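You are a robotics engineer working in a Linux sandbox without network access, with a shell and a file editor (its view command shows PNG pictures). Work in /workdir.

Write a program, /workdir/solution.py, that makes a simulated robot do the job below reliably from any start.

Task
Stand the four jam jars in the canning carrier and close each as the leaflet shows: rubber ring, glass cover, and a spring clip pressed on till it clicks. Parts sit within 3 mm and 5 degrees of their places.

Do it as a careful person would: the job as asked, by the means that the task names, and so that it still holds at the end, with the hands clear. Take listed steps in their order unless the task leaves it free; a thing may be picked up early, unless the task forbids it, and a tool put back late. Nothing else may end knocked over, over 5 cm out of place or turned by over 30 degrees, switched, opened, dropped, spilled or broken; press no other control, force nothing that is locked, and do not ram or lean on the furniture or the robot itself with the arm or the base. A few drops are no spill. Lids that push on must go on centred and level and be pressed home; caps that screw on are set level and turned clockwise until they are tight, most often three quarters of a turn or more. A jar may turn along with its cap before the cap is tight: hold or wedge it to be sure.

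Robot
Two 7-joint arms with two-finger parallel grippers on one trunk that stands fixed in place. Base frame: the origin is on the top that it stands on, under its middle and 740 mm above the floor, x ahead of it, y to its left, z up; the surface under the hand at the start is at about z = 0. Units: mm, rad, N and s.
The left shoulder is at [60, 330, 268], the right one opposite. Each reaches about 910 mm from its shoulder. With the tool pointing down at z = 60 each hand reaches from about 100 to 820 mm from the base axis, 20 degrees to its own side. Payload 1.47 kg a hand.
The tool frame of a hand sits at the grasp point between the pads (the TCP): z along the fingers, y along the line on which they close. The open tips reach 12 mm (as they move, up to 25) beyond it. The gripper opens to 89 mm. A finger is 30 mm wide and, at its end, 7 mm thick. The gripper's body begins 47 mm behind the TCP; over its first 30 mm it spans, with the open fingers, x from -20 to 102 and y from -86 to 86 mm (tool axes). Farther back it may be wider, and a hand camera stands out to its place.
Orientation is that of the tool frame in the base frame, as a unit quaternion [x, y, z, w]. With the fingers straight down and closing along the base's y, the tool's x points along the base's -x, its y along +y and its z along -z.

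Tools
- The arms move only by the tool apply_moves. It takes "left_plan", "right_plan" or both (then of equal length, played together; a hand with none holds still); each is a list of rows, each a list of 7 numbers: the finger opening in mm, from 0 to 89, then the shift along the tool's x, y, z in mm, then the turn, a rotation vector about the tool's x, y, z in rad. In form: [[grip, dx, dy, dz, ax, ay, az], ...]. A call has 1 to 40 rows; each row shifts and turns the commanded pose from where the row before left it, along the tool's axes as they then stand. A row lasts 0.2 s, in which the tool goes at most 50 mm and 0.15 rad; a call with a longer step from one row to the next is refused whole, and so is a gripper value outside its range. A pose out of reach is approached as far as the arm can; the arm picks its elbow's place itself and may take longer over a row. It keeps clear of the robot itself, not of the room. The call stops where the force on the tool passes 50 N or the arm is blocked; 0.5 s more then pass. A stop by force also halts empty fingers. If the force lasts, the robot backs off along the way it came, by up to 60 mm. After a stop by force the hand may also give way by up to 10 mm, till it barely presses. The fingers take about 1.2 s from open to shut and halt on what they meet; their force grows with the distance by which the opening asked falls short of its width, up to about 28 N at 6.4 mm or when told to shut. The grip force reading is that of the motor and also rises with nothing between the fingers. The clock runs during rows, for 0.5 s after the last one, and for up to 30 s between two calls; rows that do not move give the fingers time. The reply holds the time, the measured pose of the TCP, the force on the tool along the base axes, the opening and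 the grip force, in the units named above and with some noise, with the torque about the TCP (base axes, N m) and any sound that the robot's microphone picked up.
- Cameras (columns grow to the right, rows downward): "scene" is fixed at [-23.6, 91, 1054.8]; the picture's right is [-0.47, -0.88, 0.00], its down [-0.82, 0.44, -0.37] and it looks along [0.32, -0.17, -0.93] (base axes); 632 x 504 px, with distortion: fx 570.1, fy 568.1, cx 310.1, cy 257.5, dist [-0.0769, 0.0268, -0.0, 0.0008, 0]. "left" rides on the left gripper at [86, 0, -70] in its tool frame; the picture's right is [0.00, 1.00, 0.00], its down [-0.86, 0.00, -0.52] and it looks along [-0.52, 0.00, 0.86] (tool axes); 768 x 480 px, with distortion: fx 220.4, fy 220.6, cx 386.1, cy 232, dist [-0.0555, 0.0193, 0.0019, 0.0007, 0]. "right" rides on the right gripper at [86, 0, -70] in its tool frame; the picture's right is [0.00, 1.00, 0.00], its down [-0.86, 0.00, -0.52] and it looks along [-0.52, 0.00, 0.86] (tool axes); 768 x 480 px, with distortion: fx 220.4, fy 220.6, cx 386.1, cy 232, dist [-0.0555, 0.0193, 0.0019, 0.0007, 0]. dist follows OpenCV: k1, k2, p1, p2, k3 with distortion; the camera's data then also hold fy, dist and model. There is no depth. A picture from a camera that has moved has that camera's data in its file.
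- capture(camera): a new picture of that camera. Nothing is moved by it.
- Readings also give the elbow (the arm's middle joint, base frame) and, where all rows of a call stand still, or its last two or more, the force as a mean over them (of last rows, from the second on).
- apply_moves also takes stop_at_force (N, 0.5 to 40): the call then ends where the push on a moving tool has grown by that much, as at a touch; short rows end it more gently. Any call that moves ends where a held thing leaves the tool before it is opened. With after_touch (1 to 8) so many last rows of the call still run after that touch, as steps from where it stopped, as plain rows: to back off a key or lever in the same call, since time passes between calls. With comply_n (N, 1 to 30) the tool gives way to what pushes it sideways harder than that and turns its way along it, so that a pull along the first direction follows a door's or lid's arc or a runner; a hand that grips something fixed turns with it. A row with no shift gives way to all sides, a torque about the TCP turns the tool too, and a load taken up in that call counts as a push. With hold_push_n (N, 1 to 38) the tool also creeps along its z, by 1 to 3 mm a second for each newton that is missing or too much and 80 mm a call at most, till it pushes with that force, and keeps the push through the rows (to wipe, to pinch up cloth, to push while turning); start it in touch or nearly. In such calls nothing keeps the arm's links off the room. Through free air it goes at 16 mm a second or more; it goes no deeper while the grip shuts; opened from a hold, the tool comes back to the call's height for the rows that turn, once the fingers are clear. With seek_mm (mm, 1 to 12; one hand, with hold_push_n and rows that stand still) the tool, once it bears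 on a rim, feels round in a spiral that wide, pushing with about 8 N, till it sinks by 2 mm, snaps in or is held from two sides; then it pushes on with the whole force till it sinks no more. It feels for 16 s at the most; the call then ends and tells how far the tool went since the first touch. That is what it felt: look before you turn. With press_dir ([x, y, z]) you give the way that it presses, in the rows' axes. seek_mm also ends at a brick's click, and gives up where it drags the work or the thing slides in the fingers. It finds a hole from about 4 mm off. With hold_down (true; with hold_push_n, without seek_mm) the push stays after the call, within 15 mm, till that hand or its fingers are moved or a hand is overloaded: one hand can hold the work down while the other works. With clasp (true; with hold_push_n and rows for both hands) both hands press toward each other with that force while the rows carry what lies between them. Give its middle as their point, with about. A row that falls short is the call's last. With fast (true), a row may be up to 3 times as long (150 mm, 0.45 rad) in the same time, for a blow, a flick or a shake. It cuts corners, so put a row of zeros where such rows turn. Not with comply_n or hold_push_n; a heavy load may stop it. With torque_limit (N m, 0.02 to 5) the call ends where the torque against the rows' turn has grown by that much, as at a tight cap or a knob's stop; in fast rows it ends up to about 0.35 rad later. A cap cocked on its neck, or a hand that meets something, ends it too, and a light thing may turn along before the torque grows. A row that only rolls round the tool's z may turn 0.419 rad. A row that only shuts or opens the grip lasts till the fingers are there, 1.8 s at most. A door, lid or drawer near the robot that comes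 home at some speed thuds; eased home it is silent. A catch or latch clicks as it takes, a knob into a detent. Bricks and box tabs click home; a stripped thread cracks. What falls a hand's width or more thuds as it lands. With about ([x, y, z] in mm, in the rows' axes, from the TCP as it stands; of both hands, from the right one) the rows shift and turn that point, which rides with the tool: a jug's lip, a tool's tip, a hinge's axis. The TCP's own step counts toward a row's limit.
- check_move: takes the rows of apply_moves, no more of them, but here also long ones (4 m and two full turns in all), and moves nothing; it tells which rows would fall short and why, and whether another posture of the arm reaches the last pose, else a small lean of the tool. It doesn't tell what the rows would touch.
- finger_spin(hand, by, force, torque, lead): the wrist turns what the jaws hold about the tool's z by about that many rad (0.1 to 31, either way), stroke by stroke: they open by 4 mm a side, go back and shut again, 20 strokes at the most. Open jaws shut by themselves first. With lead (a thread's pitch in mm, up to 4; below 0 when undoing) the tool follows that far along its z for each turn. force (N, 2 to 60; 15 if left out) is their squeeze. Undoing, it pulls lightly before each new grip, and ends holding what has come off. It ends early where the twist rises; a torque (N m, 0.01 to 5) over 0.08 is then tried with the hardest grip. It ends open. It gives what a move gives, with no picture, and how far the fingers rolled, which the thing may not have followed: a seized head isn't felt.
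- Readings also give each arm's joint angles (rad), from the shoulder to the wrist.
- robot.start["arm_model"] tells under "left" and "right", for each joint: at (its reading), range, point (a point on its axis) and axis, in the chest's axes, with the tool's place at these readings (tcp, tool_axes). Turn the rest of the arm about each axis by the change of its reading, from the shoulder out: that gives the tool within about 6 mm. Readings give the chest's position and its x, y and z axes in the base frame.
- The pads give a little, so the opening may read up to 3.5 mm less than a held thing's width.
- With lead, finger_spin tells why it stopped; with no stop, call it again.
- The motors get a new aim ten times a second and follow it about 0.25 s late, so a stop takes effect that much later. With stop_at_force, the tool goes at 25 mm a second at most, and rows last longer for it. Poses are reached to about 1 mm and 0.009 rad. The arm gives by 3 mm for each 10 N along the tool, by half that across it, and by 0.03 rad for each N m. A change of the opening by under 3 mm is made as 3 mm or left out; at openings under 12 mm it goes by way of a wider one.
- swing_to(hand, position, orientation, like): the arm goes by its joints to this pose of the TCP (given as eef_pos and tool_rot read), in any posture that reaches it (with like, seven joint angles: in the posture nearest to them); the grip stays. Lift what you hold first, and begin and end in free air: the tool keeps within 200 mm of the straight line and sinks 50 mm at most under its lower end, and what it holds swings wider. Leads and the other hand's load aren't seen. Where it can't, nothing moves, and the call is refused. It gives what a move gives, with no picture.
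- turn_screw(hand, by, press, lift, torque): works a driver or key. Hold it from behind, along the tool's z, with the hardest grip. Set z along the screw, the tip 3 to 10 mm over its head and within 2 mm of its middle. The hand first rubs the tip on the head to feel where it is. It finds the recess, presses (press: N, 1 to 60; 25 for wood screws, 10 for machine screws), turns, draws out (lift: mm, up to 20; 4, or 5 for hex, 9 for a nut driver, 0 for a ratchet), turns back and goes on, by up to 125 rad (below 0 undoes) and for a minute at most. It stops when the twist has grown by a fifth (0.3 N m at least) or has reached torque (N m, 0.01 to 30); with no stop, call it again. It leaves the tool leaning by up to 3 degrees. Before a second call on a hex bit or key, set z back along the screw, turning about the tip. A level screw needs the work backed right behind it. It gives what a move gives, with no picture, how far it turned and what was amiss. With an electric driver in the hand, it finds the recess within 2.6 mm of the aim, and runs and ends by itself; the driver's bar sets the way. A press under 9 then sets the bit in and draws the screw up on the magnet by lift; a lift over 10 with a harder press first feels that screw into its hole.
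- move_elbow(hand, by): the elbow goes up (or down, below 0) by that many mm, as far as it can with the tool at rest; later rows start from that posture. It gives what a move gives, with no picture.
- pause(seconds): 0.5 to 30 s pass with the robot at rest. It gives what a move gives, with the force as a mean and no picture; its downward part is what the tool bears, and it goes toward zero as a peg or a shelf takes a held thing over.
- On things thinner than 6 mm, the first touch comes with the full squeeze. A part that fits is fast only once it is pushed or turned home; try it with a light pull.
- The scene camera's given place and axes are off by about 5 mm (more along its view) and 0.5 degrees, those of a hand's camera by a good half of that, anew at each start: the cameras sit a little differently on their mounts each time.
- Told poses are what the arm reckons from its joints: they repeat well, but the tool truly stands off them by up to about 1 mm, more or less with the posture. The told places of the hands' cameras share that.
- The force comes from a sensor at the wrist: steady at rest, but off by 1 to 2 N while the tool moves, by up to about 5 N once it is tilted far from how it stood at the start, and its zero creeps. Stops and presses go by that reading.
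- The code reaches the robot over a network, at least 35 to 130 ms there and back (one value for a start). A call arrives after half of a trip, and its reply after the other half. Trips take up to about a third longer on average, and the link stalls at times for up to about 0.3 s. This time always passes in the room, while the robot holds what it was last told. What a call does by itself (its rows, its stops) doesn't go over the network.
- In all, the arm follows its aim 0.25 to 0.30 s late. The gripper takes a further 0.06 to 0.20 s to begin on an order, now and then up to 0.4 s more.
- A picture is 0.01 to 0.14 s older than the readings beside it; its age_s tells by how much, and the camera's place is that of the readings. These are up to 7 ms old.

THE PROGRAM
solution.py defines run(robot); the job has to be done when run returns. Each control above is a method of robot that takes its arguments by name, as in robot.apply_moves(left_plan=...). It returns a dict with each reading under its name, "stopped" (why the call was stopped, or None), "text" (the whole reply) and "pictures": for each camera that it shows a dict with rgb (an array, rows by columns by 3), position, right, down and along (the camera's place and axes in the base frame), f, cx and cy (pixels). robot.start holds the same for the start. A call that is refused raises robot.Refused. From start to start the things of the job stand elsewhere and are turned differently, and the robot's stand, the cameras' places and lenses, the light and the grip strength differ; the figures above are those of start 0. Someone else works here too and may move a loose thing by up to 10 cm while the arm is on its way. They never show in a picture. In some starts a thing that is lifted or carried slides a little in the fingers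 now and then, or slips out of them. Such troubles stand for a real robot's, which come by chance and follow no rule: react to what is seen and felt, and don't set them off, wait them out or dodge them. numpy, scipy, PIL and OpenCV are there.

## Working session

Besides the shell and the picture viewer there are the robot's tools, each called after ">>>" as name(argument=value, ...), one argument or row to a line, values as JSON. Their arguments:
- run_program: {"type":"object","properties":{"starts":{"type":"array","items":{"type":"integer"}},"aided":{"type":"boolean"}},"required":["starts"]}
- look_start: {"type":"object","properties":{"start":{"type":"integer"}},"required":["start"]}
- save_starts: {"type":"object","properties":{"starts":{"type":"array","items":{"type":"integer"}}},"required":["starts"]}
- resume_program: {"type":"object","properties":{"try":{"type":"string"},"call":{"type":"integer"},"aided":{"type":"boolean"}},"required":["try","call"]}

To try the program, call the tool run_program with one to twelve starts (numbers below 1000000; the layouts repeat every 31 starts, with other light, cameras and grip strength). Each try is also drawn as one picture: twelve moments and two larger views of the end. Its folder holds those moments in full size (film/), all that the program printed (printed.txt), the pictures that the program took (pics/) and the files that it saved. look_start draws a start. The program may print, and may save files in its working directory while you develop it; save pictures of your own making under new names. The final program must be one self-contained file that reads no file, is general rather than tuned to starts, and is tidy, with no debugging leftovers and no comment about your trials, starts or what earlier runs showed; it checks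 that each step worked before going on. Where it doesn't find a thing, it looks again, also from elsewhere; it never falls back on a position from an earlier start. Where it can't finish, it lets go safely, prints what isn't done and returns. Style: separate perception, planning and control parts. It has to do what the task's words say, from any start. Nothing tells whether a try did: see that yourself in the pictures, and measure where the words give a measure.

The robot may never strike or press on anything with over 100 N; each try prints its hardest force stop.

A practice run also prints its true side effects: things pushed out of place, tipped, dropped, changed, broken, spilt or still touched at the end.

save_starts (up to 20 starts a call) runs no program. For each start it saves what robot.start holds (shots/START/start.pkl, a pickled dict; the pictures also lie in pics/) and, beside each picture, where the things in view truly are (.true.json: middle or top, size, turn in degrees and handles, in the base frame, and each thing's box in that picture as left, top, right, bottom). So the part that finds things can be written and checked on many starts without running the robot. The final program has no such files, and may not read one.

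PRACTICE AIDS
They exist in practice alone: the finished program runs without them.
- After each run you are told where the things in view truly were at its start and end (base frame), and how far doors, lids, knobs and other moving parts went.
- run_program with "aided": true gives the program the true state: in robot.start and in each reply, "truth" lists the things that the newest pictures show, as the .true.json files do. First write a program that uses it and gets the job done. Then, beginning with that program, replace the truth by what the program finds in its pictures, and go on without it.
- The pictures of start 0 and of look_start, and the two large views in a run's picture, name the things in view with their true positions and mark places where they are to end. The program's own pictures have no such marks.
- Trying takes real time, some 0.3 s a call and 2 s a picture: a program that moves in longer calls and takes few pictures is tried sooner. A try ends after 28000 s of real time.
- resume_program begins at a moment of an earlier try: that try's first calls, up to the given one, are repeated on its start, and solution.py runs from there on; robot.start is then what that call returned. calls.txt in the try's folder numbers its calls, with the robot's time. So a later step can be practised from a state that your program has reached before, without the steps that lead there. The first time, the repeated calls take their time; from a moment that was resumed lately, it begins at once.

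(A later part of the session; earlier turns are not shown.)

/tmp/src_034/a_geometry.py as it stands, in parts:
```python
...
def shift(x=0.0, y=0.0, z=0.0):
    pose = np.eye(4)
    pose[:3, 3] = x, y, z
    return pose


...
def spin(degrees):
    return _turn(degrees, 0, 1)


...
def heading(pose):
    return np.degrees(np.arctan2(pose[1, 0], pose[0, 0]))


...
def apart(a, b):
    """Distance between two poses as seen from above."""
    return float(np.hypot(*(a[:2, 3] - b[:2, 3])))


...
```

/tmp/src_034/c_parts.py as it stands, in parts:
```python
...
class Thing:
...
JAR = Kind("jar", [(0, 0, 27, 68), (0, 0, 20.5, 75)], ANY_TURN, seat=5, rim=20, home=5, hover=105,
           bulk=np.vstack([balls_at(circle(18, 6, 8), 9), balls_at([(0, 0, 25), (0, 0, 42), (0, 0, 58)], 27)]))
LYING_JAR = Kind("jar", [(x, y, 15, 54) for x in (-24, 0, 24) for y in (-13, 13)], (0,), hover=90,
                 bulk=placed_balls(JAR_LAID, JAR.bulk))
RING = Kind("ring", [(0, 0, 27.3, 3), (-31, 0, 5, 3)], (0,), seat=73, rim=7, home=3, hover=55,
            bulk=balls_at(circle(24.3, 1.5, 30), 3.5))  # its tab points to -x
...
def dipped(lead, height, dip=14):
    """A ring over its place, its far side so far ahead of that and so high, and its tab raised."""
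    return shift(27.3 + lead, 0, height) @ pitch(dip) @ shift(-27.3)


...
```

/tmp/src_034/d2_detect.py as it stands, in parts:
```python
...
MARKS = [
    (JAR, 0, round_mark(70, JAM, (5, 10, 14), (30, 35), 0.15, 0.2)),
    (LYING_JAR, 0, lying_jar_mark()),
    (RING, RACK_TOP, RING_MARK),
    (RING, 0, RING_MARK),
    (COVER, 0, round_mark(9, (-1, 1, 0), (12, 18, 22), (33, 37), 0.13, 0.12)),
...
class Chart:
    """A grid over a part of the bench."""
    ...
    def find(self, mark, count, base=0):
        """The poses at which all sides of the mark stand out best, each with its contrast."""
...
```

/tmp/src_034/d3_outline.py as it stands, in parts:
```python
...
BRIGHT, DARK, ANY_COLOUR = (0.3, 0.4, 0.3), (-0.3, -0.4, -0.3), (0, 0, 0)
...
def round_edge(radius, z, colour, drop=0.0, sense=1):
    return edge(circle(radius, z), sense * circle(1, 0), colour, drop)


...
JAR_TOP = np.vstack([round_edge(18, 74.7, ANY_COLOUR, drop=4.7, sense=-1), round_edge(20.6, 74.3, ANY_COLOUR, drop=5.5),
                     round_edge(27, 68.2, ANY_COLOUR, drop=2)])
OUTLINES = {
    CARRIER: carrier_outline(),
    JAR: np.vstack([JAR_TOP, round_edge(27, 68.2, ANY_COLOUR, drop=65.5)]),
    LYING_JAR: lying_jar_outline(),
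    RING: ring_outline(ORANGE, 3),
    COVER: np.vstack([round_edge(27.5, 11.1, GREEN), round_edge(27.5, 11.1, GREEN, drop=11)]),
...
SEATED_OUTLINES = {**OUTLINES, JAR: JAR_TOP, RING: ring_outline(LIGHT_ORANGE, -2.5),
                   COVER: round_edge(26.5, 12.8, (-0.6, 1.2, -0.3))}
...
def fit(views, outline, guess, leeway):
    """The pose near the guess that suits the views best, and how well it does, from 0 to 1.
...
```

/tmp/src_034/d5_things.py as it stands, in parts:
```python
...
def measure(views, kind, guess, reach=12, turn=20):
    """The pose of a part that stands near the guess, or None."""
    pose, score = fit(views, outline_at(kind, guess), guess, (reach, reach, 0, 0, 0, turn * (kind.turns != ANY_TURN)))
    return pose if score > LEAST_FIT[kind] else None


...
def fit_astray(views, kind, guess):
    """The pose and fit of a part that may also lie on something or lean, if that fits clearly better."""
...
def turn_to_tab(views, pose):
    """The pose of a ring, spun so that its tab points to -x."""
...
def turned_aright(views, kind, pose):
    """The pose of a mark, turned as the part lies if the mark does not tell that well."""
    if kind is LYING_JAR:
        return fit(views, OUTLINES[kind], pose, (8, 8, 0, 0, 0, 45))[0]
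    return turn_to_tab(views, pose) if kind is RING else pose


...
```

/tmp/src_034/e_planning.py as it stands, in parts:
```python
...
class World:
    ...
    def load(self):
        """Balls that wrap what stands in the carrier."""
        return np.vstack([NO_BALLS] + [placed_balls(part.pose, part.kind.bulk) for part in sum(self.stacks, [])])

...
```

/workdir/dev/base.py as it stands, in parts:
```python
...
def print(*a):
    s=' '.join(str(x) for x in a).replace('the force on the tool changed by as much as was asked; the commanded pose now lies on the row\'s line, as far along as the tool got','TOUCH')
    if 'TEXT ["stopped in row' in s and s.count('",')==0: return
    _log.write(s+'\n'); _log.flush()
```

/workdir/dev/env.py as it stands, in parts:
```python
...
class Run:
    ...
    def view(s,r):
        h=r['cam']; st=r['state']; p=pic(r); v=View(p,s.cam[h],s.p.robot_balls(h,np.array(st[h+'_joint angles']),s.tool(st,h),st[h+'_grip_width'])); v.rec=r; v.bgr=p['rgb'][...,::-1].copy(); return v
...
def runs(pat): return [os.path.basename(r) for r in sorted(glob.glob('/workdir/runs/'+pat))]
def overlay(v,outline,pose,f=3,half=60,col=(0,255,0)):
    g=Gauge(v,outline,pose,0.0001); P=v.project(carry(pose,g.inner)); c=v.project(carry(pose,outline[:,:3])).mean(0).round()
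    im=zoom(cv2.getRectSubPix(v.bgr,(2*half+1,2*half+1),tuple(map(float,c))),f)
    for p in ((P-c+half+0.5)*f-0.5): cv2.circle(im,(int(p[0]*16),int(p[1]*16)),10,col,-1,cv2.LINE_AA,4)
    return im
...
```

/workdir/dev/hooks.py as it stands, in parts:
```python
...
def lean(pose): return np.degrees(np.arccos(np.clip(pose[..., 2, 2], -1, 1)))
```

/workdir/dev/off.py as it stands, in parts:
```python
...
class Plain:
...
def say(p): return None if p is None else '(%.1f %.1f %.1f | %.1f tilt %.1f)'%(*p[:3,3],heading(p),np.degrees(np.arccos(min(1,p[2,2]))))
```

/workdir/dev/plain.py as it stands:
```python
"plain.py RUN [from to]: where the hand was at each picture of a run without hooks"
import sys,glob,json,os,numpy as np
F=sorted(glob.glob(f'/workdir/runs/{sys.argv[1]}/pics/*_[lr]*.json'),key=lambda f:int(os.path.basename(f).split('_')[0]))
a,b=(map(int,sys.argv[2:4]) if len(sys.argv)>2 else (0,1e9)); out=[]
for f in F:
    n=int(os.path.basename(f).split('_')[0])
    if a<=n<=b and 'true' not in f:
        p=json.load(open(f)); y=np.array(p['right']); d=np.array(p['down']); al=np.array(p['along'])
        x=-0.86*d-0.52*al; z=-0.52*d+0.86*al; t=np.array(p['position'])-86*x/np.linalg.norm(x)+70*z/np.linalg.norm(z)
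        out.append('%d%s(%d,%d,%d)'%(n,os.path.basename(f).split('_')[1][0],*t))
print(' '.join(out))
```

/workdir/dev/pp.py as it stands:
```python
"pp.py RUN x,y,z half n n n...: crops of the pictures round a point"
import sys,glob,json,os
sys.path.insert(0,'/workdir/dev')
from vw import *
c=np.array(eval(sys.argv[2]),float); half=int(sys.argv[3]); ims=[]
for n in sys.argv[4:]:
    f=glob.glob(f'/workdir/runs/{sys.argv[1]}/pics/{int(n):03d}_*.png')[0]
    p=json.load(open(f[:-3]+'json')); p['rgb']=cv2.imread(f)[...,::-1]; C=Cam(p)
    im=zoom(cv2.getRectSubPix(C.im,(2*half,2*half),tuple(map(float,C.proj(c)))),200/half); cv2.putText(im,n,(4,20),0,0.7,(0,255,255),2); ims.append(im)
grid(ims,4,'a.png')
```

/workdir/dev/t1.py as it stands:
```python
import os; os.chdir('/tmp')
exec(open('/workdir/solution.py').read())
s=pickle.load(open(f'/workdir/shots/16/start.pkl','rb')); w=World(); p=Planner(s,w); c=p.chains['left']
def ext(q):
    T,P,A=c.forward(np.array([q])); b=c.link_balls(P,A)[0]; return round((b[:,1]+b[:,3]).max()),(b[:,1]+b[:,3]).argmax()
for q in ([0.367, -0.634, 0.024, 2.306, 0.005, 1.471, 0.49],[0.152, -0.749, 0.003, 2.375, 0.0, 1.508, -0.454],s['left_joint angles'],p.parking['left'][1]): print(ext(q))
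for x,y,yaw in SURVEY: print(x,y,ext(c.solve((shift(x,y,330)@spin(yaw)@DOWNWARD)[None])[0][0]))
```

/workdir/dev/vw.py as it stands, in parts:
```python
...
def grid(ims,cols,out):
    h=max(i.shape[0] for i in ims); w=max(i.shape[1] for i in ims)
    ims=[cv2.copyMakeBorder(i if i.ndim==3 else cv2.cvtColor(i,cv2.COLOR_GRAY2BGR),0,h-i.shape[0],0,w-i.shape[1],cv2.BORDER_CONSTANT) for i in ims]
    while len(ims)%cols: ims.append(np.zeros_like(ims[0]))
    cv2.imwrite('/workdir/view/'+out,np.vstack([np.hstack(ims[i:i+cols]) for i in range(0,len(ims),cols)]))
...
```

```bash
cd /workdir && cat /tmp/t1.py; cat dev/live.py; grep -B3 -A1 "ASKEW ring" runs/029*/log.txt runs/030*/log.txt | cut -c1-220 | grep -v " apply \| swing \| capture "
```

```text
exec(open('/workdir/dev/env.py').read())
ims=[]
for name in runs('029*'):
    r=Run(name); N=pickle.load(open(f'/workdir/runs/{name}/notes.pkl','rb'))
    for n in N:
        if n['kind']=='RING' and n['seated'] and n['nv']>=2 and n['what']=='see ' and n['truth'] and n['guess'][2,3]>60 and n['score']>0.3:
            V=[r.view(x) for x in r.R[n['rec']-n['nv']+1:n['rec']+1]]
            t=n['truth']; c=lambda p:(carry(p,[(-4,0,1.5)])[0]-t['centre']).round(1)
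            p=measure_perched(V,n['pose'])
            print(name[-3:],n['rec'],n['nv'],'truth tilt',t['tilt'],'z',t['centre'][2],'| level',c(n['pose']),round(n['score'],2),'| astray',c(p),'lean %.0f'%lean(p),'yaw %.0f'%wrap(heading(p)-t['yaw']-90),flush=True)
            if t['tilt'] and len(ims)<18: ims+=[overlay(v,SEATED_OUTLINES[RING],p,f=2,half=55) for v in V[-2:]]
grid(ims,6,'/workdir/view/a.png')
_run=run; SPY=None; _NOTES=[]; _KN=('JAR','RING','COVER','CLIP','LYING_CLIP','CARRIER','UPTURNED_COVER','UPTURNED_CLIP','LYING_JAR'); _QUIET=[0]
def _near(kind,pose):
    T=[t for t in SPY.truth or [] if {'ring':'sealing'}.get(kind.name,kind.name) in t['name']]
    return min(T,key=lambda t:np.linalg.norm(np.array(t['centre'])-_centre(kind,pose)),default=None)
def _centre(kind,pose): return carry(pose,[{JAR:(0,0,37.5),LYING_JAR:(0,0,27),RING:(-4,0,1.5),COVER:(0,0,6),UPTURNED_COVER:(0,0,6),LYING_CLIP:(-18.5,0,7),CLIP:(0,0,18.5),UPTURNED_CLIP:(0,0,18.5),CARRIER:(0,0,32.5)}[kind]])[0]
_fit=fit
def fit(views,outline,guess,leeway):
    pose,score=_fit(views,outline,guess,leeway)
    ks=[k for k in OUTLINES if OUTLINES[k] is outline or SEATED_OUTLINES[k] is outline]
    if ks and not _QUIET[0] and views:
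        kind=ks[0]; what='see ' if not leeway[2] else 'tip ' if any(leeway[3:5]) else 'wide' if leeway[2]>3 else 'hand'; d=inv(guess)@pose; t=_near(kind,pose)
        e='' if t is None else 'err %s'%np.round(_centre(kind,pose)-t['centre'],1).tolist()+(' yaw %.0f'%wrap(heading(pose)-t['yaw'],90) if kind.turns!=ANY_TURN else '')+(' tilt %s'%t['tilt'] if t['tilt'] else '')
        log('   ',what,kind.name,'s',score,'d',d[:3,3].round(1),Rotation.from_matrix(d[:3,:3]).as_rotvec(degrees=True).round(1)[1:],e)
        _NOTES.append(dict(what=what,kind=[k for k in _KN if globals()[k] is kind][0],seated=outline is not OUTLINES[kind],rec=len(_REC)-1,guess=guess,pose=pose,score=score,nv=len(views),leeway=leeway,truth=t)); pickle.dump(_NOTES,open('notes.pkl','wb'))
    return pose,score
def _wrap(cls,name):
    def deco(f):
        old=getattr(cls,name); setattr(cls,name,lambda *a,**k:f(old,*a,**k))
    return deco
@_wrap(Job,'find_loose_parts')
def _(old,job,views,*a):
    _QUIET[0]=1; r=old(job,views,*a); _QUIET[0]=0; w=job.world
    log('STOCK',r,[(t.kind.name+'S'*(t.kind is CLIP)+'U'*(t.kind is UPTURNED_CLIP)+'L'*(t.kind is LYING_JAR),*t.middle.round().astype(int).tolist(),int(t.pose[2,3]),round(heading(t.pose))) for t in w.loose],'carrier',w.carrier.pose[:2,3],heading(w.carrier.pose),'leaflet',getattr(w.room,'foot',np.eye(4))[:2,3])
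    pickle.dump({h:x.camera.correction for h,x in job.arms.items()},open('cal.pkl','wb')); SPY.tag='work'; return r
@_wrap(Job,'next_move')
def _(old,job,*a):
    t=time.process_time(); m=old(job,*a)
    log('MOVE',m.hand,m.pick.target.kind.name+'U'*(m.pick.target.kind in(UPTURNED_CLIP,UPTURNED_COVER,LYING_JAR)),m.pick.pose[:3,3].round(),'->','seat' if m.place.target.stack is not None else 'spot',m.place.pose[:3,3].round(),'tilt',round(180-lean(m.grip.hold)),'w',m.grip.width,'cost',m.cost,'cpu',time.process_time()-t)
    return m
@_wrap(Planner,'next_move')
def _(old,p,*a):
    m=old(p,*a)
    if not m: log('NOMOVE',[(t.kind.name,t.middle.round().tolist()) for t in a[0]])
    return m
@_wrap(Job,'examine')
def _(old,job,arm,part,*a):
    k=lambda:[n for n in _KN if globals()[n] is part.kind][0]; was=k(),part.middle.round(); q=_QUIET[0]; _QUIET[0]=0; r=old(job,arm,part,*a); _QUIET[0]=q
    log('EXAM',*was,'->',*((k(),part.middle.round(),'z',part.pose[2,3],'lean',lean(part.pose)) if r else ['nothing'])); return r
@_wrap(Trouble,'__init__')
def _(old,e,*a): old(e,*a); log('TROUBLE',*a or ['moved'])
@_wrap(Job,'inspect')
def _(old,job,arm,place):
    n=len(place.stack); want=place.pose; old(job,arm,place); r=True
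    if len(place.stack)>n: p=place.stack[-1].pose; log('PLACED',place.kind.name,(inv(want)@p)[:2,3],wrap(heading(p)-heading(want)))
    else: log('ASKEW' if r else 'ABSENT',place.kind.name)
    return r
@_wrap(Arm,'glide')
def _(old,a,goal,*b,**k):
    r=old(a,goal,*b,**k)
    if not r: log('      aim',(a.pose[:3,3]-goal[:3,3]).round(1),np.degrees(np.linalg.norm(Rotation.from_matrix((inv(goal)@a.pose)[:3,:3]).as_rotvec())))
    return r
@_wrap(Arm,'set_down')
def _(old,a,*b,**k):
    r=old(a,*b,**k); log('HIGH',a.kind.name,r); return r
@_wrap(Arm,'press')
def _(old,a):
    n=len(SPY.forces); r=old(a); log('PRESS',a.clicked,'max',max(SPY.forces[n:])); return r
@_wrap(Arm,'_take')
def _(old,a,r):
    SPY.forces.append(r[a.hand+'_contact_force'][2]); return old(a,r)
def run(robot):
    global SPY
    SPY=Spy(robot); SPY.tag='survey'; SPY.forces=[]; pickle.dump({k:v for k,v in robot.start.items() if k!='pictures'},open('start.pkl','wb'))
    try: _run(SPY)
    except Exception: log(traceback.format_exc()); print(traceback.format_exc()[-600:])
    log('END cpu',time.process_time())
_find_stray=find_stray
def find_stray(views,kind,world):
    n=len(_REC); t=time.process_time(); found=_find_stray(views,kind,world); pose=found and found.pose
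    pickle.dump(dict(n=n,nv=len(views),kind=kind.name,carrier=world.carrier.pose,stacks=[[(p.kind.name,p.pose) for p in s] for s in world.stacks],
        loose=[([k for k in _KN if globals()[k] is p.kind][0],p.pose,p.stack is not None) for p in world.loose],bench=[v.camera.bench_colour for v in views][:1]),open(f'stray{n}.pkl','wb'))
    t2=None if pose is None else _near(kind,pose)
    log('STRAY',kind.name,n,len(views),'cpu',time.process_time()-t,*(['none'] if pose is None else [_centre(kind,pose),'lean',lean(pose),'truth',t2 and (t2['centre'],t2['tilt'])])); return found
@_wrap(EdgeCloud,'search')
def _(old,c,wire):
    r=old(c,wire); log('   cloud',r[1],r[0][:3,3]); return r
@_wrap(Planner,'rescue')
def _(old,p,part):
    t=time.process_time(); m=old(p,part); log('RESCUE',*([m.hand,'w',m.grip.width,'lean',180-lean(m.pick.hover),'cost',m.cost] if m else ['none']),'cpu',time.process_time()-t); return m
@_wrap(Arm,'grasp')
def _(old,a,*b):
    r=old(a,*b); log('GRASP',r,a.width); return r
_measure_tab=measure_tab
def measure_tab(views,ring):
    p=_measure_tab(views,ring); t=_near(RING,p); log('TAB',heading(p),'was',heading(ring),'truth',t and wrap(t['yaw']+90,180)); return p
@_wrap(Job,'true_up')
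def _(old,job):
    global FAIR_FIT
    keep=FAIR_FIT
    if os.path.exists('/workdir/dev/force_true_up'): FAIR_FIT=(3,2.8)
    log('TRUEUP want',wrap(heading(job.world.carrier.pose)+job.world.tab_turn,180)); old(job); FAIR_FIT=keep
    if SPY.truth is not None:
        job.arm(job.planner.working).look_around(job.world.carrier.middle,190,(0,))
        log('AFTER',[(t['name'][-4:],np.round(t['centre'][:2]).astype(int).tolist(),round(wrap(t['yaw']+90,180),1)) for t in SPY.truth if t['name'][-4:] in('ring','clip')])
runs/029_start157/log.txt-    see  ring s 0.5 d [-1.8, -1.4, 0.0] [0.0, 0.0] err [1.3, -0.5, -0.5] yaw 0
runs/029_start157/log.txt:ASKEW ring
runs/029_start157/log.txt-MOVE left ring [223.0, 38.0, 73.0] -> seat [226.0, 37.0, 73.0] tilt 4 w 10 cost 0.06 cpu 0.02
--
runs/029_start157/log.txt-    see  ring s 0.52 d [-1.6, -2.2, 0.0] [0.0, 0.2] err [1.3, -0.7, -0.5] yaw -1
runs/029_start157/log.txt:ASKEW ring
runs/029_start157/log.txt-MOVE left ring [295.0, 85.0, 73.0] -> seat [297.0, 85.0, 73.0] tilt 4 w 10 cost 0.15 cpu 0.03
--
runs/029_start159/log.txt-    see  ring s 0.51 d [-1.0, 2.4, 0.0] [0.0, -3.0] err [-1.1, -1.6, -3.5] yaw -1 tilt 9
runs/029_start159/log.txt:ASKEW ring
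runs/029_start159/log.txt-MOVE left ring [238.0, -122.0, 73.0] -> seat [239.0, -124.0, 73.0] tilt 4 w 10 cost 0.93 cpu 0.03
--
runs/029_start159/log.txt-    see  ring s 0.5 d [-3.8, 1.8, 0.0] [0.0, -1.2] err [0.5, -1.3, -3.5] yaw 0 tilt 11
runs/029_start159/log.txt:ASKEW ring
runs/029_start159/log.txt-MOVE left ring [235.0, -122.0, 73.0] -> seat [239.0, -124.0, 73.0] tilt 4 w 10 cost 0.94 cpu 0.03
--
runs/029_start159/log.txt-    see  ring s 0.38 d [-4.8, -1.7, 0.0] [0.0, 0.6] err [0.7, -0.1, -2.5] yaw -0 tilt 18
runs/029_start159/log.txt:ASKEW ring
runs/029_start159/log.txt-MOVE left ring [234.0, -126.0, 73.0] -> seat [238.0, -124.0, 73.0] tilt 4 w 10 cost 0.95 cpu 0.03
--
runs/029_start166/log.txt-    see  ring s 0.5 d [-2.6, 1.0, 0.0] [0.0, -0.4] err [0.2, 0.1, -0.5] yaw 0
runs/029_start166/log.txt:ASKEW ring
runs/029_start166/log.txt-MOVE right ring [370.0, -205.0, 73.0] -> seat [373.0, -206.0, 73.0] tilt 18 w 10 cost 9.7 cpu 0.28
--
runs/029_start166/log.txt-    see  ring s 0.35 d [-3.5, 1.5, 0.0] [0.0, -0.1] err [1.9, 0.5, -2.5] yaw 1 tilt 16
runs/029_start166/log.txt:ASKEW ring
runs/029_start166/log.txt-MOVE right ring [367.0, -204.0, 73.0] -> seat [370.0, -206.0, 73.0] tilt 6 w 10 cost 12.83 cpu 0.27
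--
runs/030_start157/log.txt-    see  ring s 0.45 d [1.2, 0.6, -0.0] [-0.0, 0.0] err [1.6, -1.7, 4.5] yaw -0
runs/030_start157/log.txt-    see  ring s 0.38 d [0.4, 1.0, 0.0] [0.0, 0.0] err [1.9, -1.6, 5.2] yaw 1
runs/030_start157/log.txt-    tip  ring s 0.5 d [-1.0, 0.1, -2.4] [4.8, -0.1] err [1.4, -1.4, 2.0] yaw 0
runs/030_start157/log.txt:ASKEW ring
runs/030_start157/log.txt-MOVE left ring [296.0, 85.0, 73.0] -> seat [299.0, 85.0, 73.0] tilt 0 w 10 cost 0.13 cpu 0.03
--
runs/030_start161/log.txt-    see  ring s 0.22 d [2.5, -0.1, 0.0] [0.0, -0.0] err [2.1, 3.6, 4.5] yaw -1
runs/030_start161/log.txt-    see  ring s 0.18 d [0.5, 0.3, 0.0] [-0.0, -0.0] err [1.6, 2.5, 5.1] yaw -1
runs/030_start161/log.txt-    tip  ring s 0.34 d [-1.1, -0.5, -3.0] [2.4, -0.2] err [1.8, 2.9, 1.6] yaw -1
runs/030_start161/log.txt:ASKEW ring
runs/030_start161/log.txt-MOVE left ring [217.0, -301.0, 73.0] -> seat [215.0, -300.0, 73.0] tilt 8 w 10 cost 3.41 cpu 0.11
```

```bash
cd /workdir && cat > /tmp/t21.py <<'EOF'
exec(open('/workdir/dev/off.py').read())
C=[]
for name in runs('029*')+runs('030*')+runs('031*'):
    r=Run(name); N=pickle.load(open(f'/workdir/runs/{name}/notes.pkl','rb')); seen=set()
    for n in N:
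        if n['kind']=='RING' and n['seated'] and n['nv']>=3 and n['what']=='see ' and n['truth'] and n['guess'][2,3]>60 and n['score']>0.3 and n['rec'] not in seen and n['leeway'][0]>=8:
            seen.add(n['rec']); V=[r.view(x) for x in r.R[n['rec']-n['nv']+1:n['rec']+1]]; t=n['truth']
            C.append((name[-3:]+':%d'%n['rec'],V,n['pose'],t['tilt'],t['centre']))
r=Plain('034_start209',[(56,60,63),(72,76,80)],(167,156,92))
g=shift(123,197,73)@spin(heading(r.carrier)+90)
for ns in [(352,356,360),(408,411,415),(484,487,491),(572,575,580)]:
    V=[r.V(n,20) for n in ns]; C.append(('209:%d'%ns[0],V,measure(V,RING,g,8,15),0,None))
O=SEATED_OUTLINES[RING]
for name,V,ring,tilt,c in C:
    guess, _ = max((fit(V, O, ring @ spin(side) @ dipped(0, 0, 11) @ spin(-side), (5, 5, 0, 0, 0, 0)) for side in range(0, 360, 60)), key=lambda found: found[1])
    leaning, s = fit(V, O, turn_to_tab(V, guess), (3, 3, 3, 8, 8, 8))
    level,s0=fit(V,O,ring,(3,3,3,0,0,8))
    free,s1=fit(V,O,ring,(3,3,3,8,8,8))
    print(name,len(V),'tilt',tilt,c and c[2],'| lean %.1f z %.1f s %.3f | level z %.1f s %.3f | free lean %.1f z %.1f s %.3f'%(lean(leaning),leaning[2,3],s,level[2,3],s0,lean(free),free[2,3],s1),flush=True)
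EOF
python3 /tmp/t21.py
```

```text
cal (array([166.17, 155.59]), np.float64(92.3))
cal (array([167.59, 156.31]), np.float64(91.7))
157:76 3 tilt 0 75.0 | lean 6.5 z 75.9 s 0.491 | level z 72.8 s 0.511 | free lean 0.1 z 73.2 s 0.513
157:100 3 tilt 0 75.0 | lean 5.8 z 75.7 s 0.488 | level z 72.5 s 0.506 | free lean 1.1 z 72.8 s 0.514
157:129 3 tilt 0 75.0 | lean 5.4 z 75.3 s 0.495 | level z 72.9 s 0.517 | free lean 0.4 z 73.0 s 0.523
159:127 3 tilt 0 75.0 | lean 7.2 z 75.3 s 0.446 | level z 72.9 s 0.489 | free lean 0.7 z 72.9 s 0.489
159:158 3 tilt 9 78.0 | lean 9.8 z 76.8 s 0.509 | level z 74.1 s 0.514 | free lean 3.5 z 74.1 s 0.516
159:165 3 tilt 11 78.0 | lean 11.2 z 77.2 s 0.537 | level z 73.2 s 0.509 | free lean 6.2 z 74.6 s 0.521
159:177 3 tilt 18 77.0 | lean 16.3 z 76.6 s 0.519 | level z 72.6 s 0.392 | free lean 7.4 z 72.9 s 0.435
161:57 3 tilt 0 75.0 | lean 4.8 z 75.6 s 0.391 | level z 72.4 s 0.469 | free lean 1.0 z 72.2 s 0.472
166:63 3 tilt 0 75.0 | lean 6.4 z 75.3 s 0.471 | level z 72.6 s 0.505 | free lean 1.2 z 72.5 s 0.506
166:85 3 tilt 16 77.0 | lean 15.3 z 77.7 s 0.481 | level z 72.1 s 0.367 | free lean 7.3 z 74.1 s 0.396
157:125 3 tilt 0 75.0 | lean 6.2 z 76.0 s 0.498 | level z 72.6 s 0.507 | free lean 1.7 z 73.0 s 0.515
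161:123 3 tilt 0 75.0 | lean 4.5 z 75.3 s 0.341 | level z 72.8 s 0.440 | free lean 0.7 z 73.1 s 0.440
209:352 3 tilt 0 None | lean 8.2 z 75.4 s 0.478 | level z 72.3 s 0.521 | free lean 0.7 z 72.4 s 0.521
209:408 3 tilt 0 None | lean 9.2 z 75.3 s 0.478 | level z 72.6 s 0.522 | free lean 0.5 z 72.4 s 0.522
209:484 3 tilt 0 None | lean 6.3 z 75.5 s 0.423 | level z 72.0 s 0.499 | free lean 2.3 z 72.2 s 0.499
209:572 3 tilt 0 None | lean 8.9 z 76.5 s 0.511 | level z 73.3 s 0.500 | free lean 2.2 z 73.5 s 0.509
```

```bash
cd /workdir && cat > /tmp/t22.py <<'EOF'
src=open('/tmp/t21.py').read().split("O=SEATED")[0]; exec(src)
MOUTH=round_edge(18, 74.7, ANY_COLOUR, drop=4.7, sense=-1)
M2=np.vstack([MOUTH,round_edge(20.6, 74.3, ANY_COLOUR, drop=2.5)])
ims=[]
for name,V,ring,tilt,c in C:
    out=[]
    for W in (V[:1],V):
        rg=measure(W,RING,ring,8,15)
        for O in (MOUTH,JAR_TOP):
            j,s=fit(W,O,shift(*ring[:2,3],5),(5,5,0,0,0,0)); out.append('%.1f(%.2f)'%(apart(j,rg),s))
        if W is V and (tilt or len(ims)<8): j,s=fit(W,MOUTH,shift(*ring[:2,3],5),(5,5,0,0,0,0)); ims+=[overlay(v,MOUTH,j,f=3,half=50) for v in V[:2]]
    print(name,'tilt',tilt,*out,flush=True)
grid(ims,4,'/workdir/view/a.png')
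EOF
python3 /tmp/t22.py
```

```text
cal (array([166.17, 155.59]), np.float64(92.3))
cal (array([167.59, 156.31]), np.float64(91.7))
157:76 tilt 0 0.8(0.76) 0.6(0.63) 0.5(0.74) 0.3(0.64)
157:100 tilt 0 0.7(0.76) 0.6(0.62) 0.4(0.75) 0.1(0.65)
157:129 tilt 0 0.9(0.78) 0.6(0.62) 0.9(0.76) 0.5(0.64)
159:127 tilt 0 0.4(0.66) 0.1(0.60) 0.7(0.70) 0.4(0.62)
159:158 tilt 9 2.2(0.69) 0.6(0.53) 2.3(0.69) 1.5(0.52)
159:165 tilt 11 2.2(0.62) 2.3(0.54) 3.0(0.61) 3.1(0.49)
159:177 tilt 18 3.1(0.57) 3.1(0.54) 5.2(0.53) 0.5(0.47)
161:57 tilt 0 0.5(0.67) 0.4(0.57) 0.8(0.51) 0.2(0.50)
166:63 tilt 0 0.7(0.76) 0.5(0.62) 0.8(0.76) 0.5(0.63)
166:85 tilt 16 9.1(0.56) 1.9(0.56) 4.6(0.54) 5.2(0.49)
157:125 tilt 0 1.1(0.77) 0.6(0.64) 0.9(0.76) 0.4(0.65)
161:123 tilt 0 1.0(0.56) 0.7(0.51) 1.1(0.48) 0.6(0.46)
209:352 tilt 0 0.8(0.66) 0.4(0.59) 0.4(0.64) 0.2(0.59)
209:408 tilt 0 0.1(0.67) 0.1(0.59) 0.2(0.65) 0.2(0.58)
209:484 tilt 0 0.7(0.67) 0.4(0.61) 0.7(0.62) 0.4(0.57)
209:572 tilt 0 1.9(0.66) 1.1(0.52) 1.9(0.60) 1.1(0.50)
```

```bash
cd /workdir && python3 dev/plain.py 034_start206 0 660 | fold -w 4000; grep -i carrier -m2 runs/034_start206/printed.txt; python3 dev/pp.py 034_start206 290,-60,27 60 402 405 408 427 429 431 497 500 503 519 521 523
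```

```text
0l(389,35,288) 0r(358,-293,328) 7l(379,90,331) 11l(379,289,331) 14l(379,289,331) 18l(339,299,330) 21l(409,190,330) 25l(359,60,330) 32r(380,-90,329) 35r(380,-290,329) 39r(380,-290,329) 42r(340,-300,329) 46r(410,-190,329) 49r(360,-60,329) 53r(377,-207,159) 57r(310,-193,159) 60r(335,-129,159) 69l(233,-232,161) 73l(254,-167,160) 77l(314,-200,160) 86r(330,-717,133) 89r(344,-667,133) 93r(395,-663,133) 99r(206,212,168) 102r(207,211,103) 104r(206,211,63) 107r(207,210,168) 111r(317,-248,173) 113r(317,-249,101) 137r(317,-248,172) 145l(453,-43,170) 147l(453,-43,103) 152l(413,-63,195) 155l(420,-12,196) 158l(471,-2,195) 165l(379,90,330) 168l(379,290,331) 171l(379,289,330) 175l(339,300,330) 178l(409,190,330) 181l(359,60,330) 188r(380,-90,329) 191r(379,-290,329) 194r(380,-290,329) 197r(340,-300,329) 201r(410,-190,329) 204r(360,-60,329) 209r(332,-717,133) 212r(344,-668,133) 215r(395,-664,133) 223l(533,-82,169) 225l(533,-81,104) 227l(534,-81,64) 231l(533,-81,170) 234l(309,-163,175) 236l(309,-159,104) 262l(309,-160,174) 266l(590,20,169) 268l(591,20,103) 271l(591,20,64) 274l(590,20,168) 277l(231,-254,175) 279l(230,-253,102) 305l(230,-254,173) 310l(80,-149,170) 315l(35,-85,196) 318l(77,-104,195) 321l(121,-132,195) 328l(70,-148,170) 330l(70,-148,104) 332l(71,-147,64) 335l(70,-147,170) 343l(378,90,330) 346l(379,290,330) 349l(379,290,331) 352l(339,299,330) 355l(409,190,330) 358l(359,60,330) 365r(379,-90,329) 368r(379,-290,329) 371r(380,-290,329) 374r(340,-300,330) 377r(410,-190,329) 380r(360,-60,330) 386l(225,-209,191) 390l(304,-179,190) 393l(259,-141,190) 396l(210,-126,190) 399l(179,-167,190) 402l(257,-68,174) 405l(277,-22,174) 408l(329,-24,174) 415r(330,-717,134) 418r(343,-667,133) 421r(395,-663,133) 427r(303,-63,132) 429r(302,-63,87) 431r(301,-62,42) 438r(379,-90,329) 441r(379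,-290,329) 444r(380,-290,329) 447r(340,-300,329) 451r(410,-190,329) 454r(360,-60,329) 460l(379,89,331) 463l(379,290,330) 466l(379,290,330) 469l(339,300,330) 472l(409,190,330) 475l(359,60,330) 482r(353,-210,189) 485r(311,-137,189) 488r(257,-81,190) 491r(265,-132,189) 494r(315,-141,189) 497r(324,-101,173) 500r(273,-94,173) 503r(261,-44,173) 508r(330,-717,133) 511r(343,-667,133) 514r(395,-663,133) 519r(288,-67,122) 521r(289,-67,85) 523r(296,-65,32) 527r(297,-65,122) 531r(176,110,153) 540r(175,107,148) 548l(173,102,170) 550l(173,105,104) 552l(172,102,64) 555l(172,102,170) 559l(224,-170,174) 561l(224,-170,102) 584l(224,-170,172) 593r(244,-463,93) 595r(243,-465,50) 597r(243,-466,38) 600r(244,-465,93) 604r(313,-202,151) 606r(313,-204,115) 634r(314,-205,150) 638r(333,-454,93) 640r(334,-455,50) 642r(334,-455,37) 646r(333,-455,92) 650r(229,-210,150) 652r(227,-216,115)
```

View /workdir/view/a.png

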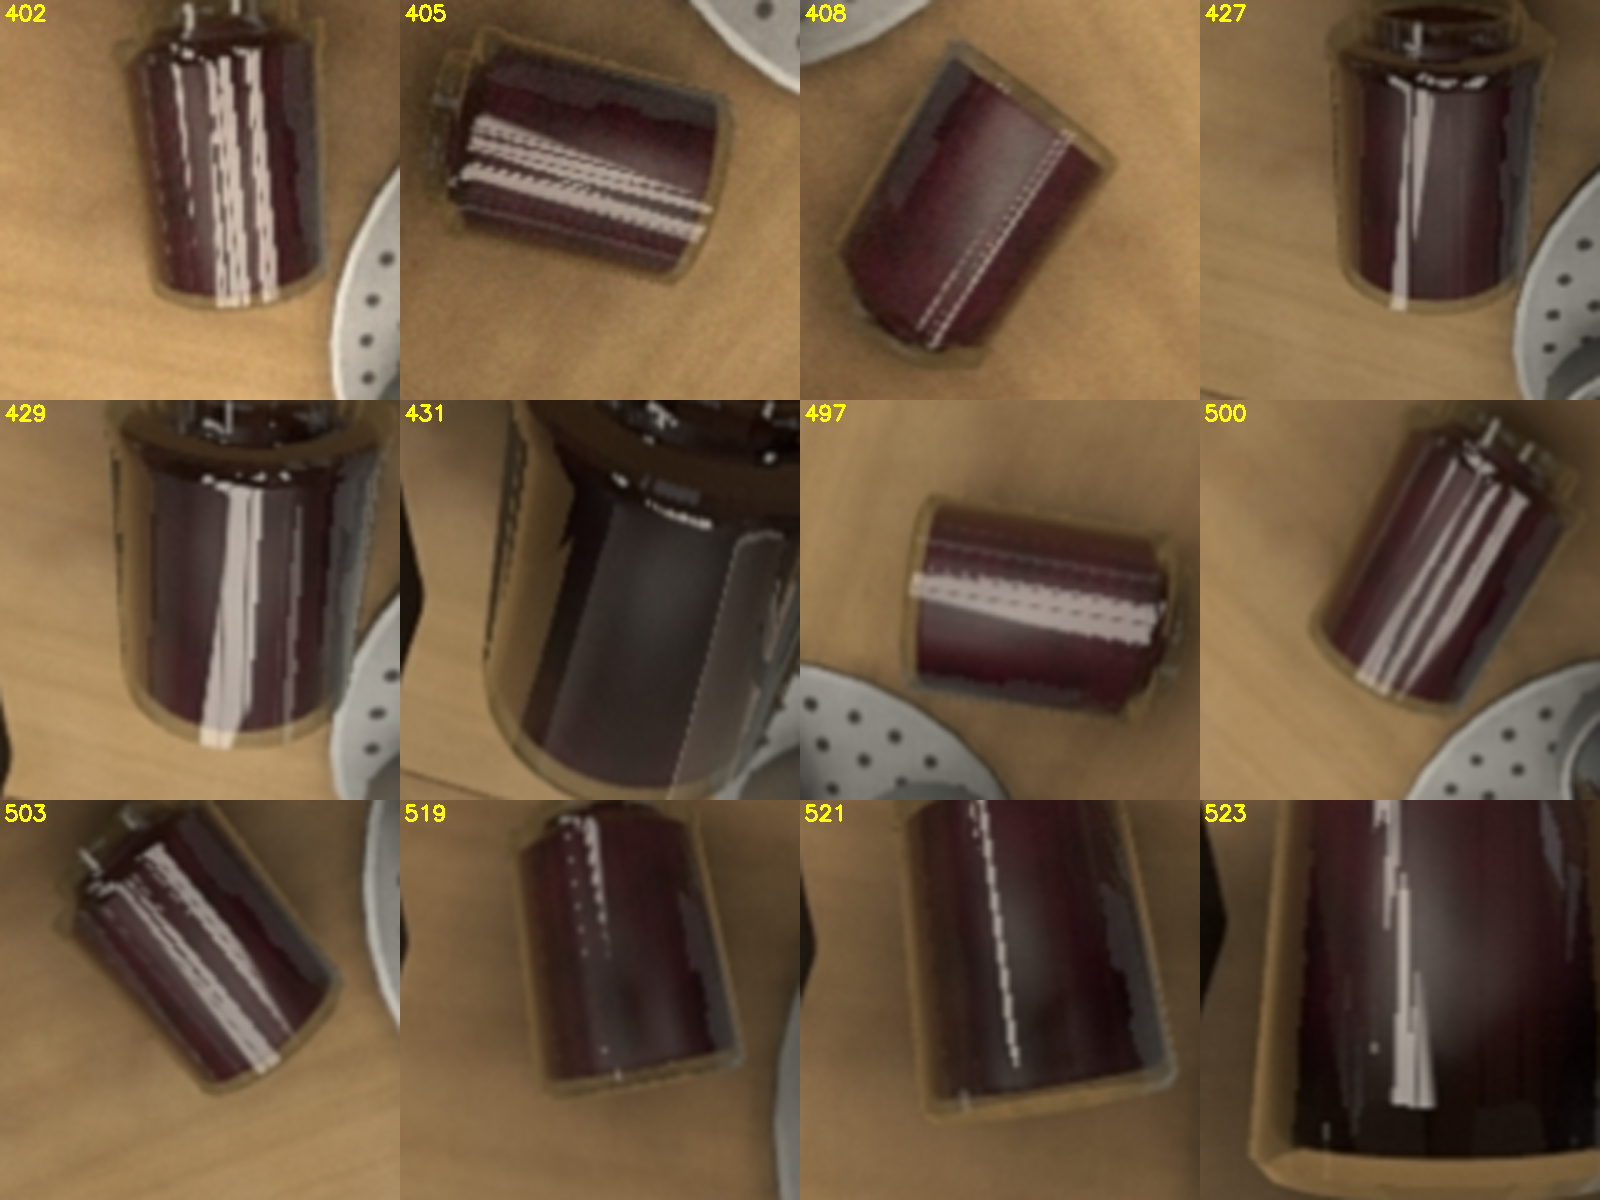

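```bash
cd /workdir && cat > /tmp/t23.py <<'EOF'
exec(open('/workdir/dev/off.py').read())
r=Plain('034_start206',[(53,57,60),(69,73,77)],(270,-207,0))
O=OUTLINES[LYING_JAR]; ims=[]
for ns in [(402,405,408),(497,500,503)]:
    V=[r.V(n) for n in ns]
    part=Thing(JAR,shift(295,-60)); chart=Chart(V,part.middle-70,part.middle+70)
    G=[(kind, turned_aright(V, kind, pose)) for kind, base, mark in MARKS if kind.name=='jar' for pose, _ in chart.find(mark, 1, base)]
    G+=[(k,p@spin(180)) for k,p in G if k is LYING_JAR]
    for k,g in G:
        p,s=fit_astray(V,k,g); p0,s0=fit(V,OUTLINES[k],g,(15,15,0,0,0,20)); print(ns,k is LYING_JAR,say(g),say(p),round(s,3),say(p0),round(s0,3))
        if k is LYING_JAR: ims+=[overlay(v,O,p,f=3,half=66) for v in V]
grid(ims,3,'/workdir/view/a.png')
EOF
python3 /tmp/t23.py
```

```text
cal (array([ 271.42, -209.19]), np.float64(5.2))
cal (array([ 270.67, -208.53]), np.float64(4.9))
(402, 405, 408) False (307.5 -67.5 0.0 | 0.0 tilt 0.0) (302.1 -68.8 0.0 | 0.0 tilt 0.0) 0.289 (302.2 -68.7 0.0 | 0.5 tilt 0.0) 0.289
(402, 405, 408) True (304.6 -63.7 0.0 | 17.5 tilt 0.0) (304.7 -63.8 0.0 | 17.4 tilt 0.0) 0.246 (304.7 -63.8 0.0 | 17.4 tilt 0.0) 0.246
(402, 405, 408) True (304.6 -63.7 0.0 | -162.5 tilt 0.0) (302.7 -63.3 6.4 | -159.9 tilt 0.0) 0.255 (302.8 -62.8 0.0 | -160.5 tilt 0.0) 0.217
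(497, 500, 503) False (305.0 -60.0 0.0 | 0.0 tilt 0.0) (301.4 -66.4 0.0 | 0.0 tilt 0.0) 0.27 (302.0 -54.1 0.0 | -4.9 tilt 0.0) 0.274
(497, 500, 503) True (304.0 -62.7 0.0 | 18.1 tilt 0.0) (303.7 -62.1 0.0 | 16.3 tilt 0.0) 0.231 (303.7 -62.1 0.0 | 16.3 tilt 0.0) 0.231
(497, 500, 503) True (304.0 -62.7 0.0 | -161.9 tilt 0.0) (300.1 -63.5 0.0 | -163.3 tilt 0.0) 0.25 (300.1 -63.5 0.0 | -163.3 tilt 0.0) 0.25
```

View /workdir/view/a.png

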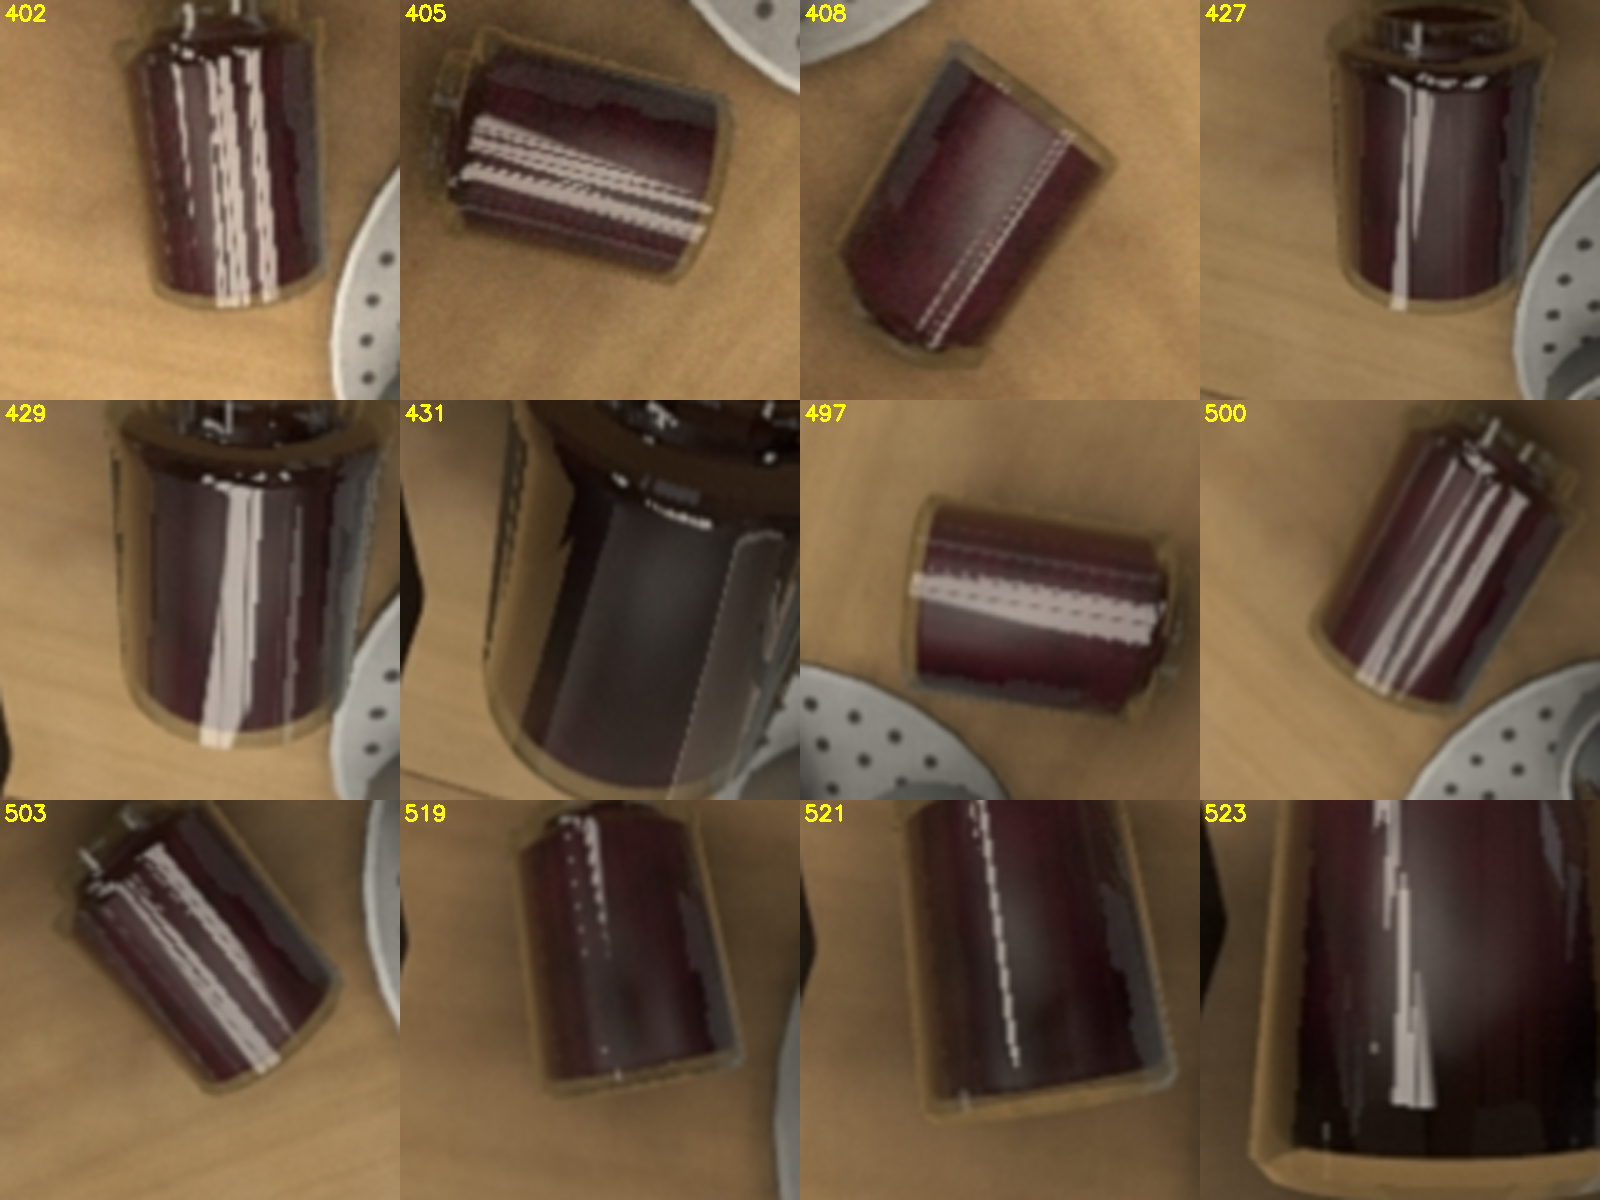

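```bash
cd /workdir && cat dev/vw.py; sed -i "s#'/workdir/view/a.png'#'a.png'#" /tmp/t23.py && python3 /tmp/t23.py >/dev/null; ls -la view/a.png
```

```text
import cv2,numpy as np,pickle
def load(run,name):
    L=pickle.load(open(f'/workdir/runs/{run}/{name}.pkl','rb'))
    return list(L['pictures'].values())[0]
def bgr(p): return np.ascontiguousarray(p['rgb'][...,::-1])
def grid(ims,cols,out):
    h=max(i.shape[0] for i in ims); w=max(i.shape[1] for i in ims)
    ims=[cv2.copyMakeBorder(i if i.ndim==3 else cv2.cvtColor(i,cv2.COLOR_GRAY2BGR),0,h-i.shape[0],0,w-i.shape[1],cv2.BORDER_CONSTANT) for i in ims]
    while len(ims)%cols: ims.append(np.zeros_like(ims[0]))
    cv2.imwrite('/workdir/view/'+out,np.vstack([np.hstack(ims[i:i+cols]) for i in range(0,len(ims),cols)]))
def zoom(im,f): return cv2.resize(im,None,fx=f,fy=f,interpolation=cv2.INTER_CUBIC)
from scipy.spatial.transform import Rotation as Rot
class Cam:
    def __init__(s,p,dp=(0,0,0),dr=(0,0,0)):
        s.im=bgr(p); R=np.array([p['right'],p['down'],p['along']],float).T
        R=Rot.from_matrix(R).as_matrix()
        s.R=R@Rot.from_rotvec(dr).as_matrix(); s.o=np.array(p['position'])+R@np.array(dp,float)
        s.f=np.array([p['f'],p.get('fy',p['f'])]); s.c=np.array([p['cx'],p['cy']]); s.d=np.array(p.get('dist',[0]*5),float)
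    def proj(s,P):
        q=(np.asarray(P,float)-s.o)@s.R; z=np.maximum(q[...,2],1e-3); x=q[...,0]/z;y=q[...,1]/z
        r2=x*x+y*y;k1,k2,p1,p2,k3=s.d; k=1+k1*r2+k2*r2**2+k3*r2**3
        return np.stack([x*k+2*p1*x*y+p2*(r2+2*x*x),y*k+p1*(r2+2*y*y)+2*p2*x*y],-1)*s.f+s.c
    def ray(s,uv):
        K=np.array([[s.f[0],0,s.c[0]],[0,s.f[1],s.c[1]],[0,0,1]])
        n=cv2.undistortPointsIter(np.asarray(uv,float).reshape(-1,1,2),K,s.d,None,None,(3,50,1e-9)).reshape(-1,2)
        return np.c_[n,np.ones(len(n))]@s.R.T
    def onz(s,uv,z):
        r=s.ray(uv); return s.o+r*((z-s.o[2])/r[:,2])[:,None]
    def ortho(s,c,z,half,res,yaw=0):
        g=np.arange(-half,half+1e-6,res); X,Y=np.meshgrid(g,-g); a=np.radians(yaw)
        P=np.stack([c[0]+X*np.cos(a)-Y*np.sin(a),c[1]+X*np.sin(a)+Y*np.cos(a),np.full_like(X,z)],-1)
        uv=s.proj(P).astype(np.float32)
        return cv2.remap(s.im,uv[...,0],uv[...,1],cv2.INTER_CUBIC)
def ticks(im,half,res,step=10):
    im=im.copy()
    for v in np.arange(-(half//step)*step,half+1,step):
        k=int(round((v+half)/res)); 
        cv2.line(im,(k,0),(k,8),(0,255,0),1); cv2.line(im,(0,k),(8,k),(0,255,0),1)
        cv2.putText(im,str(int(v)),(k-8,20),0,0.35,(0,255,0)); cv2.putText(im,str(int(-v)),(10,k+4),0,0.35,(0,255,0))
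    return im
-rw-r--r-- 1 agent agent 2016736 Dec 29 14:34 view/a.png
```

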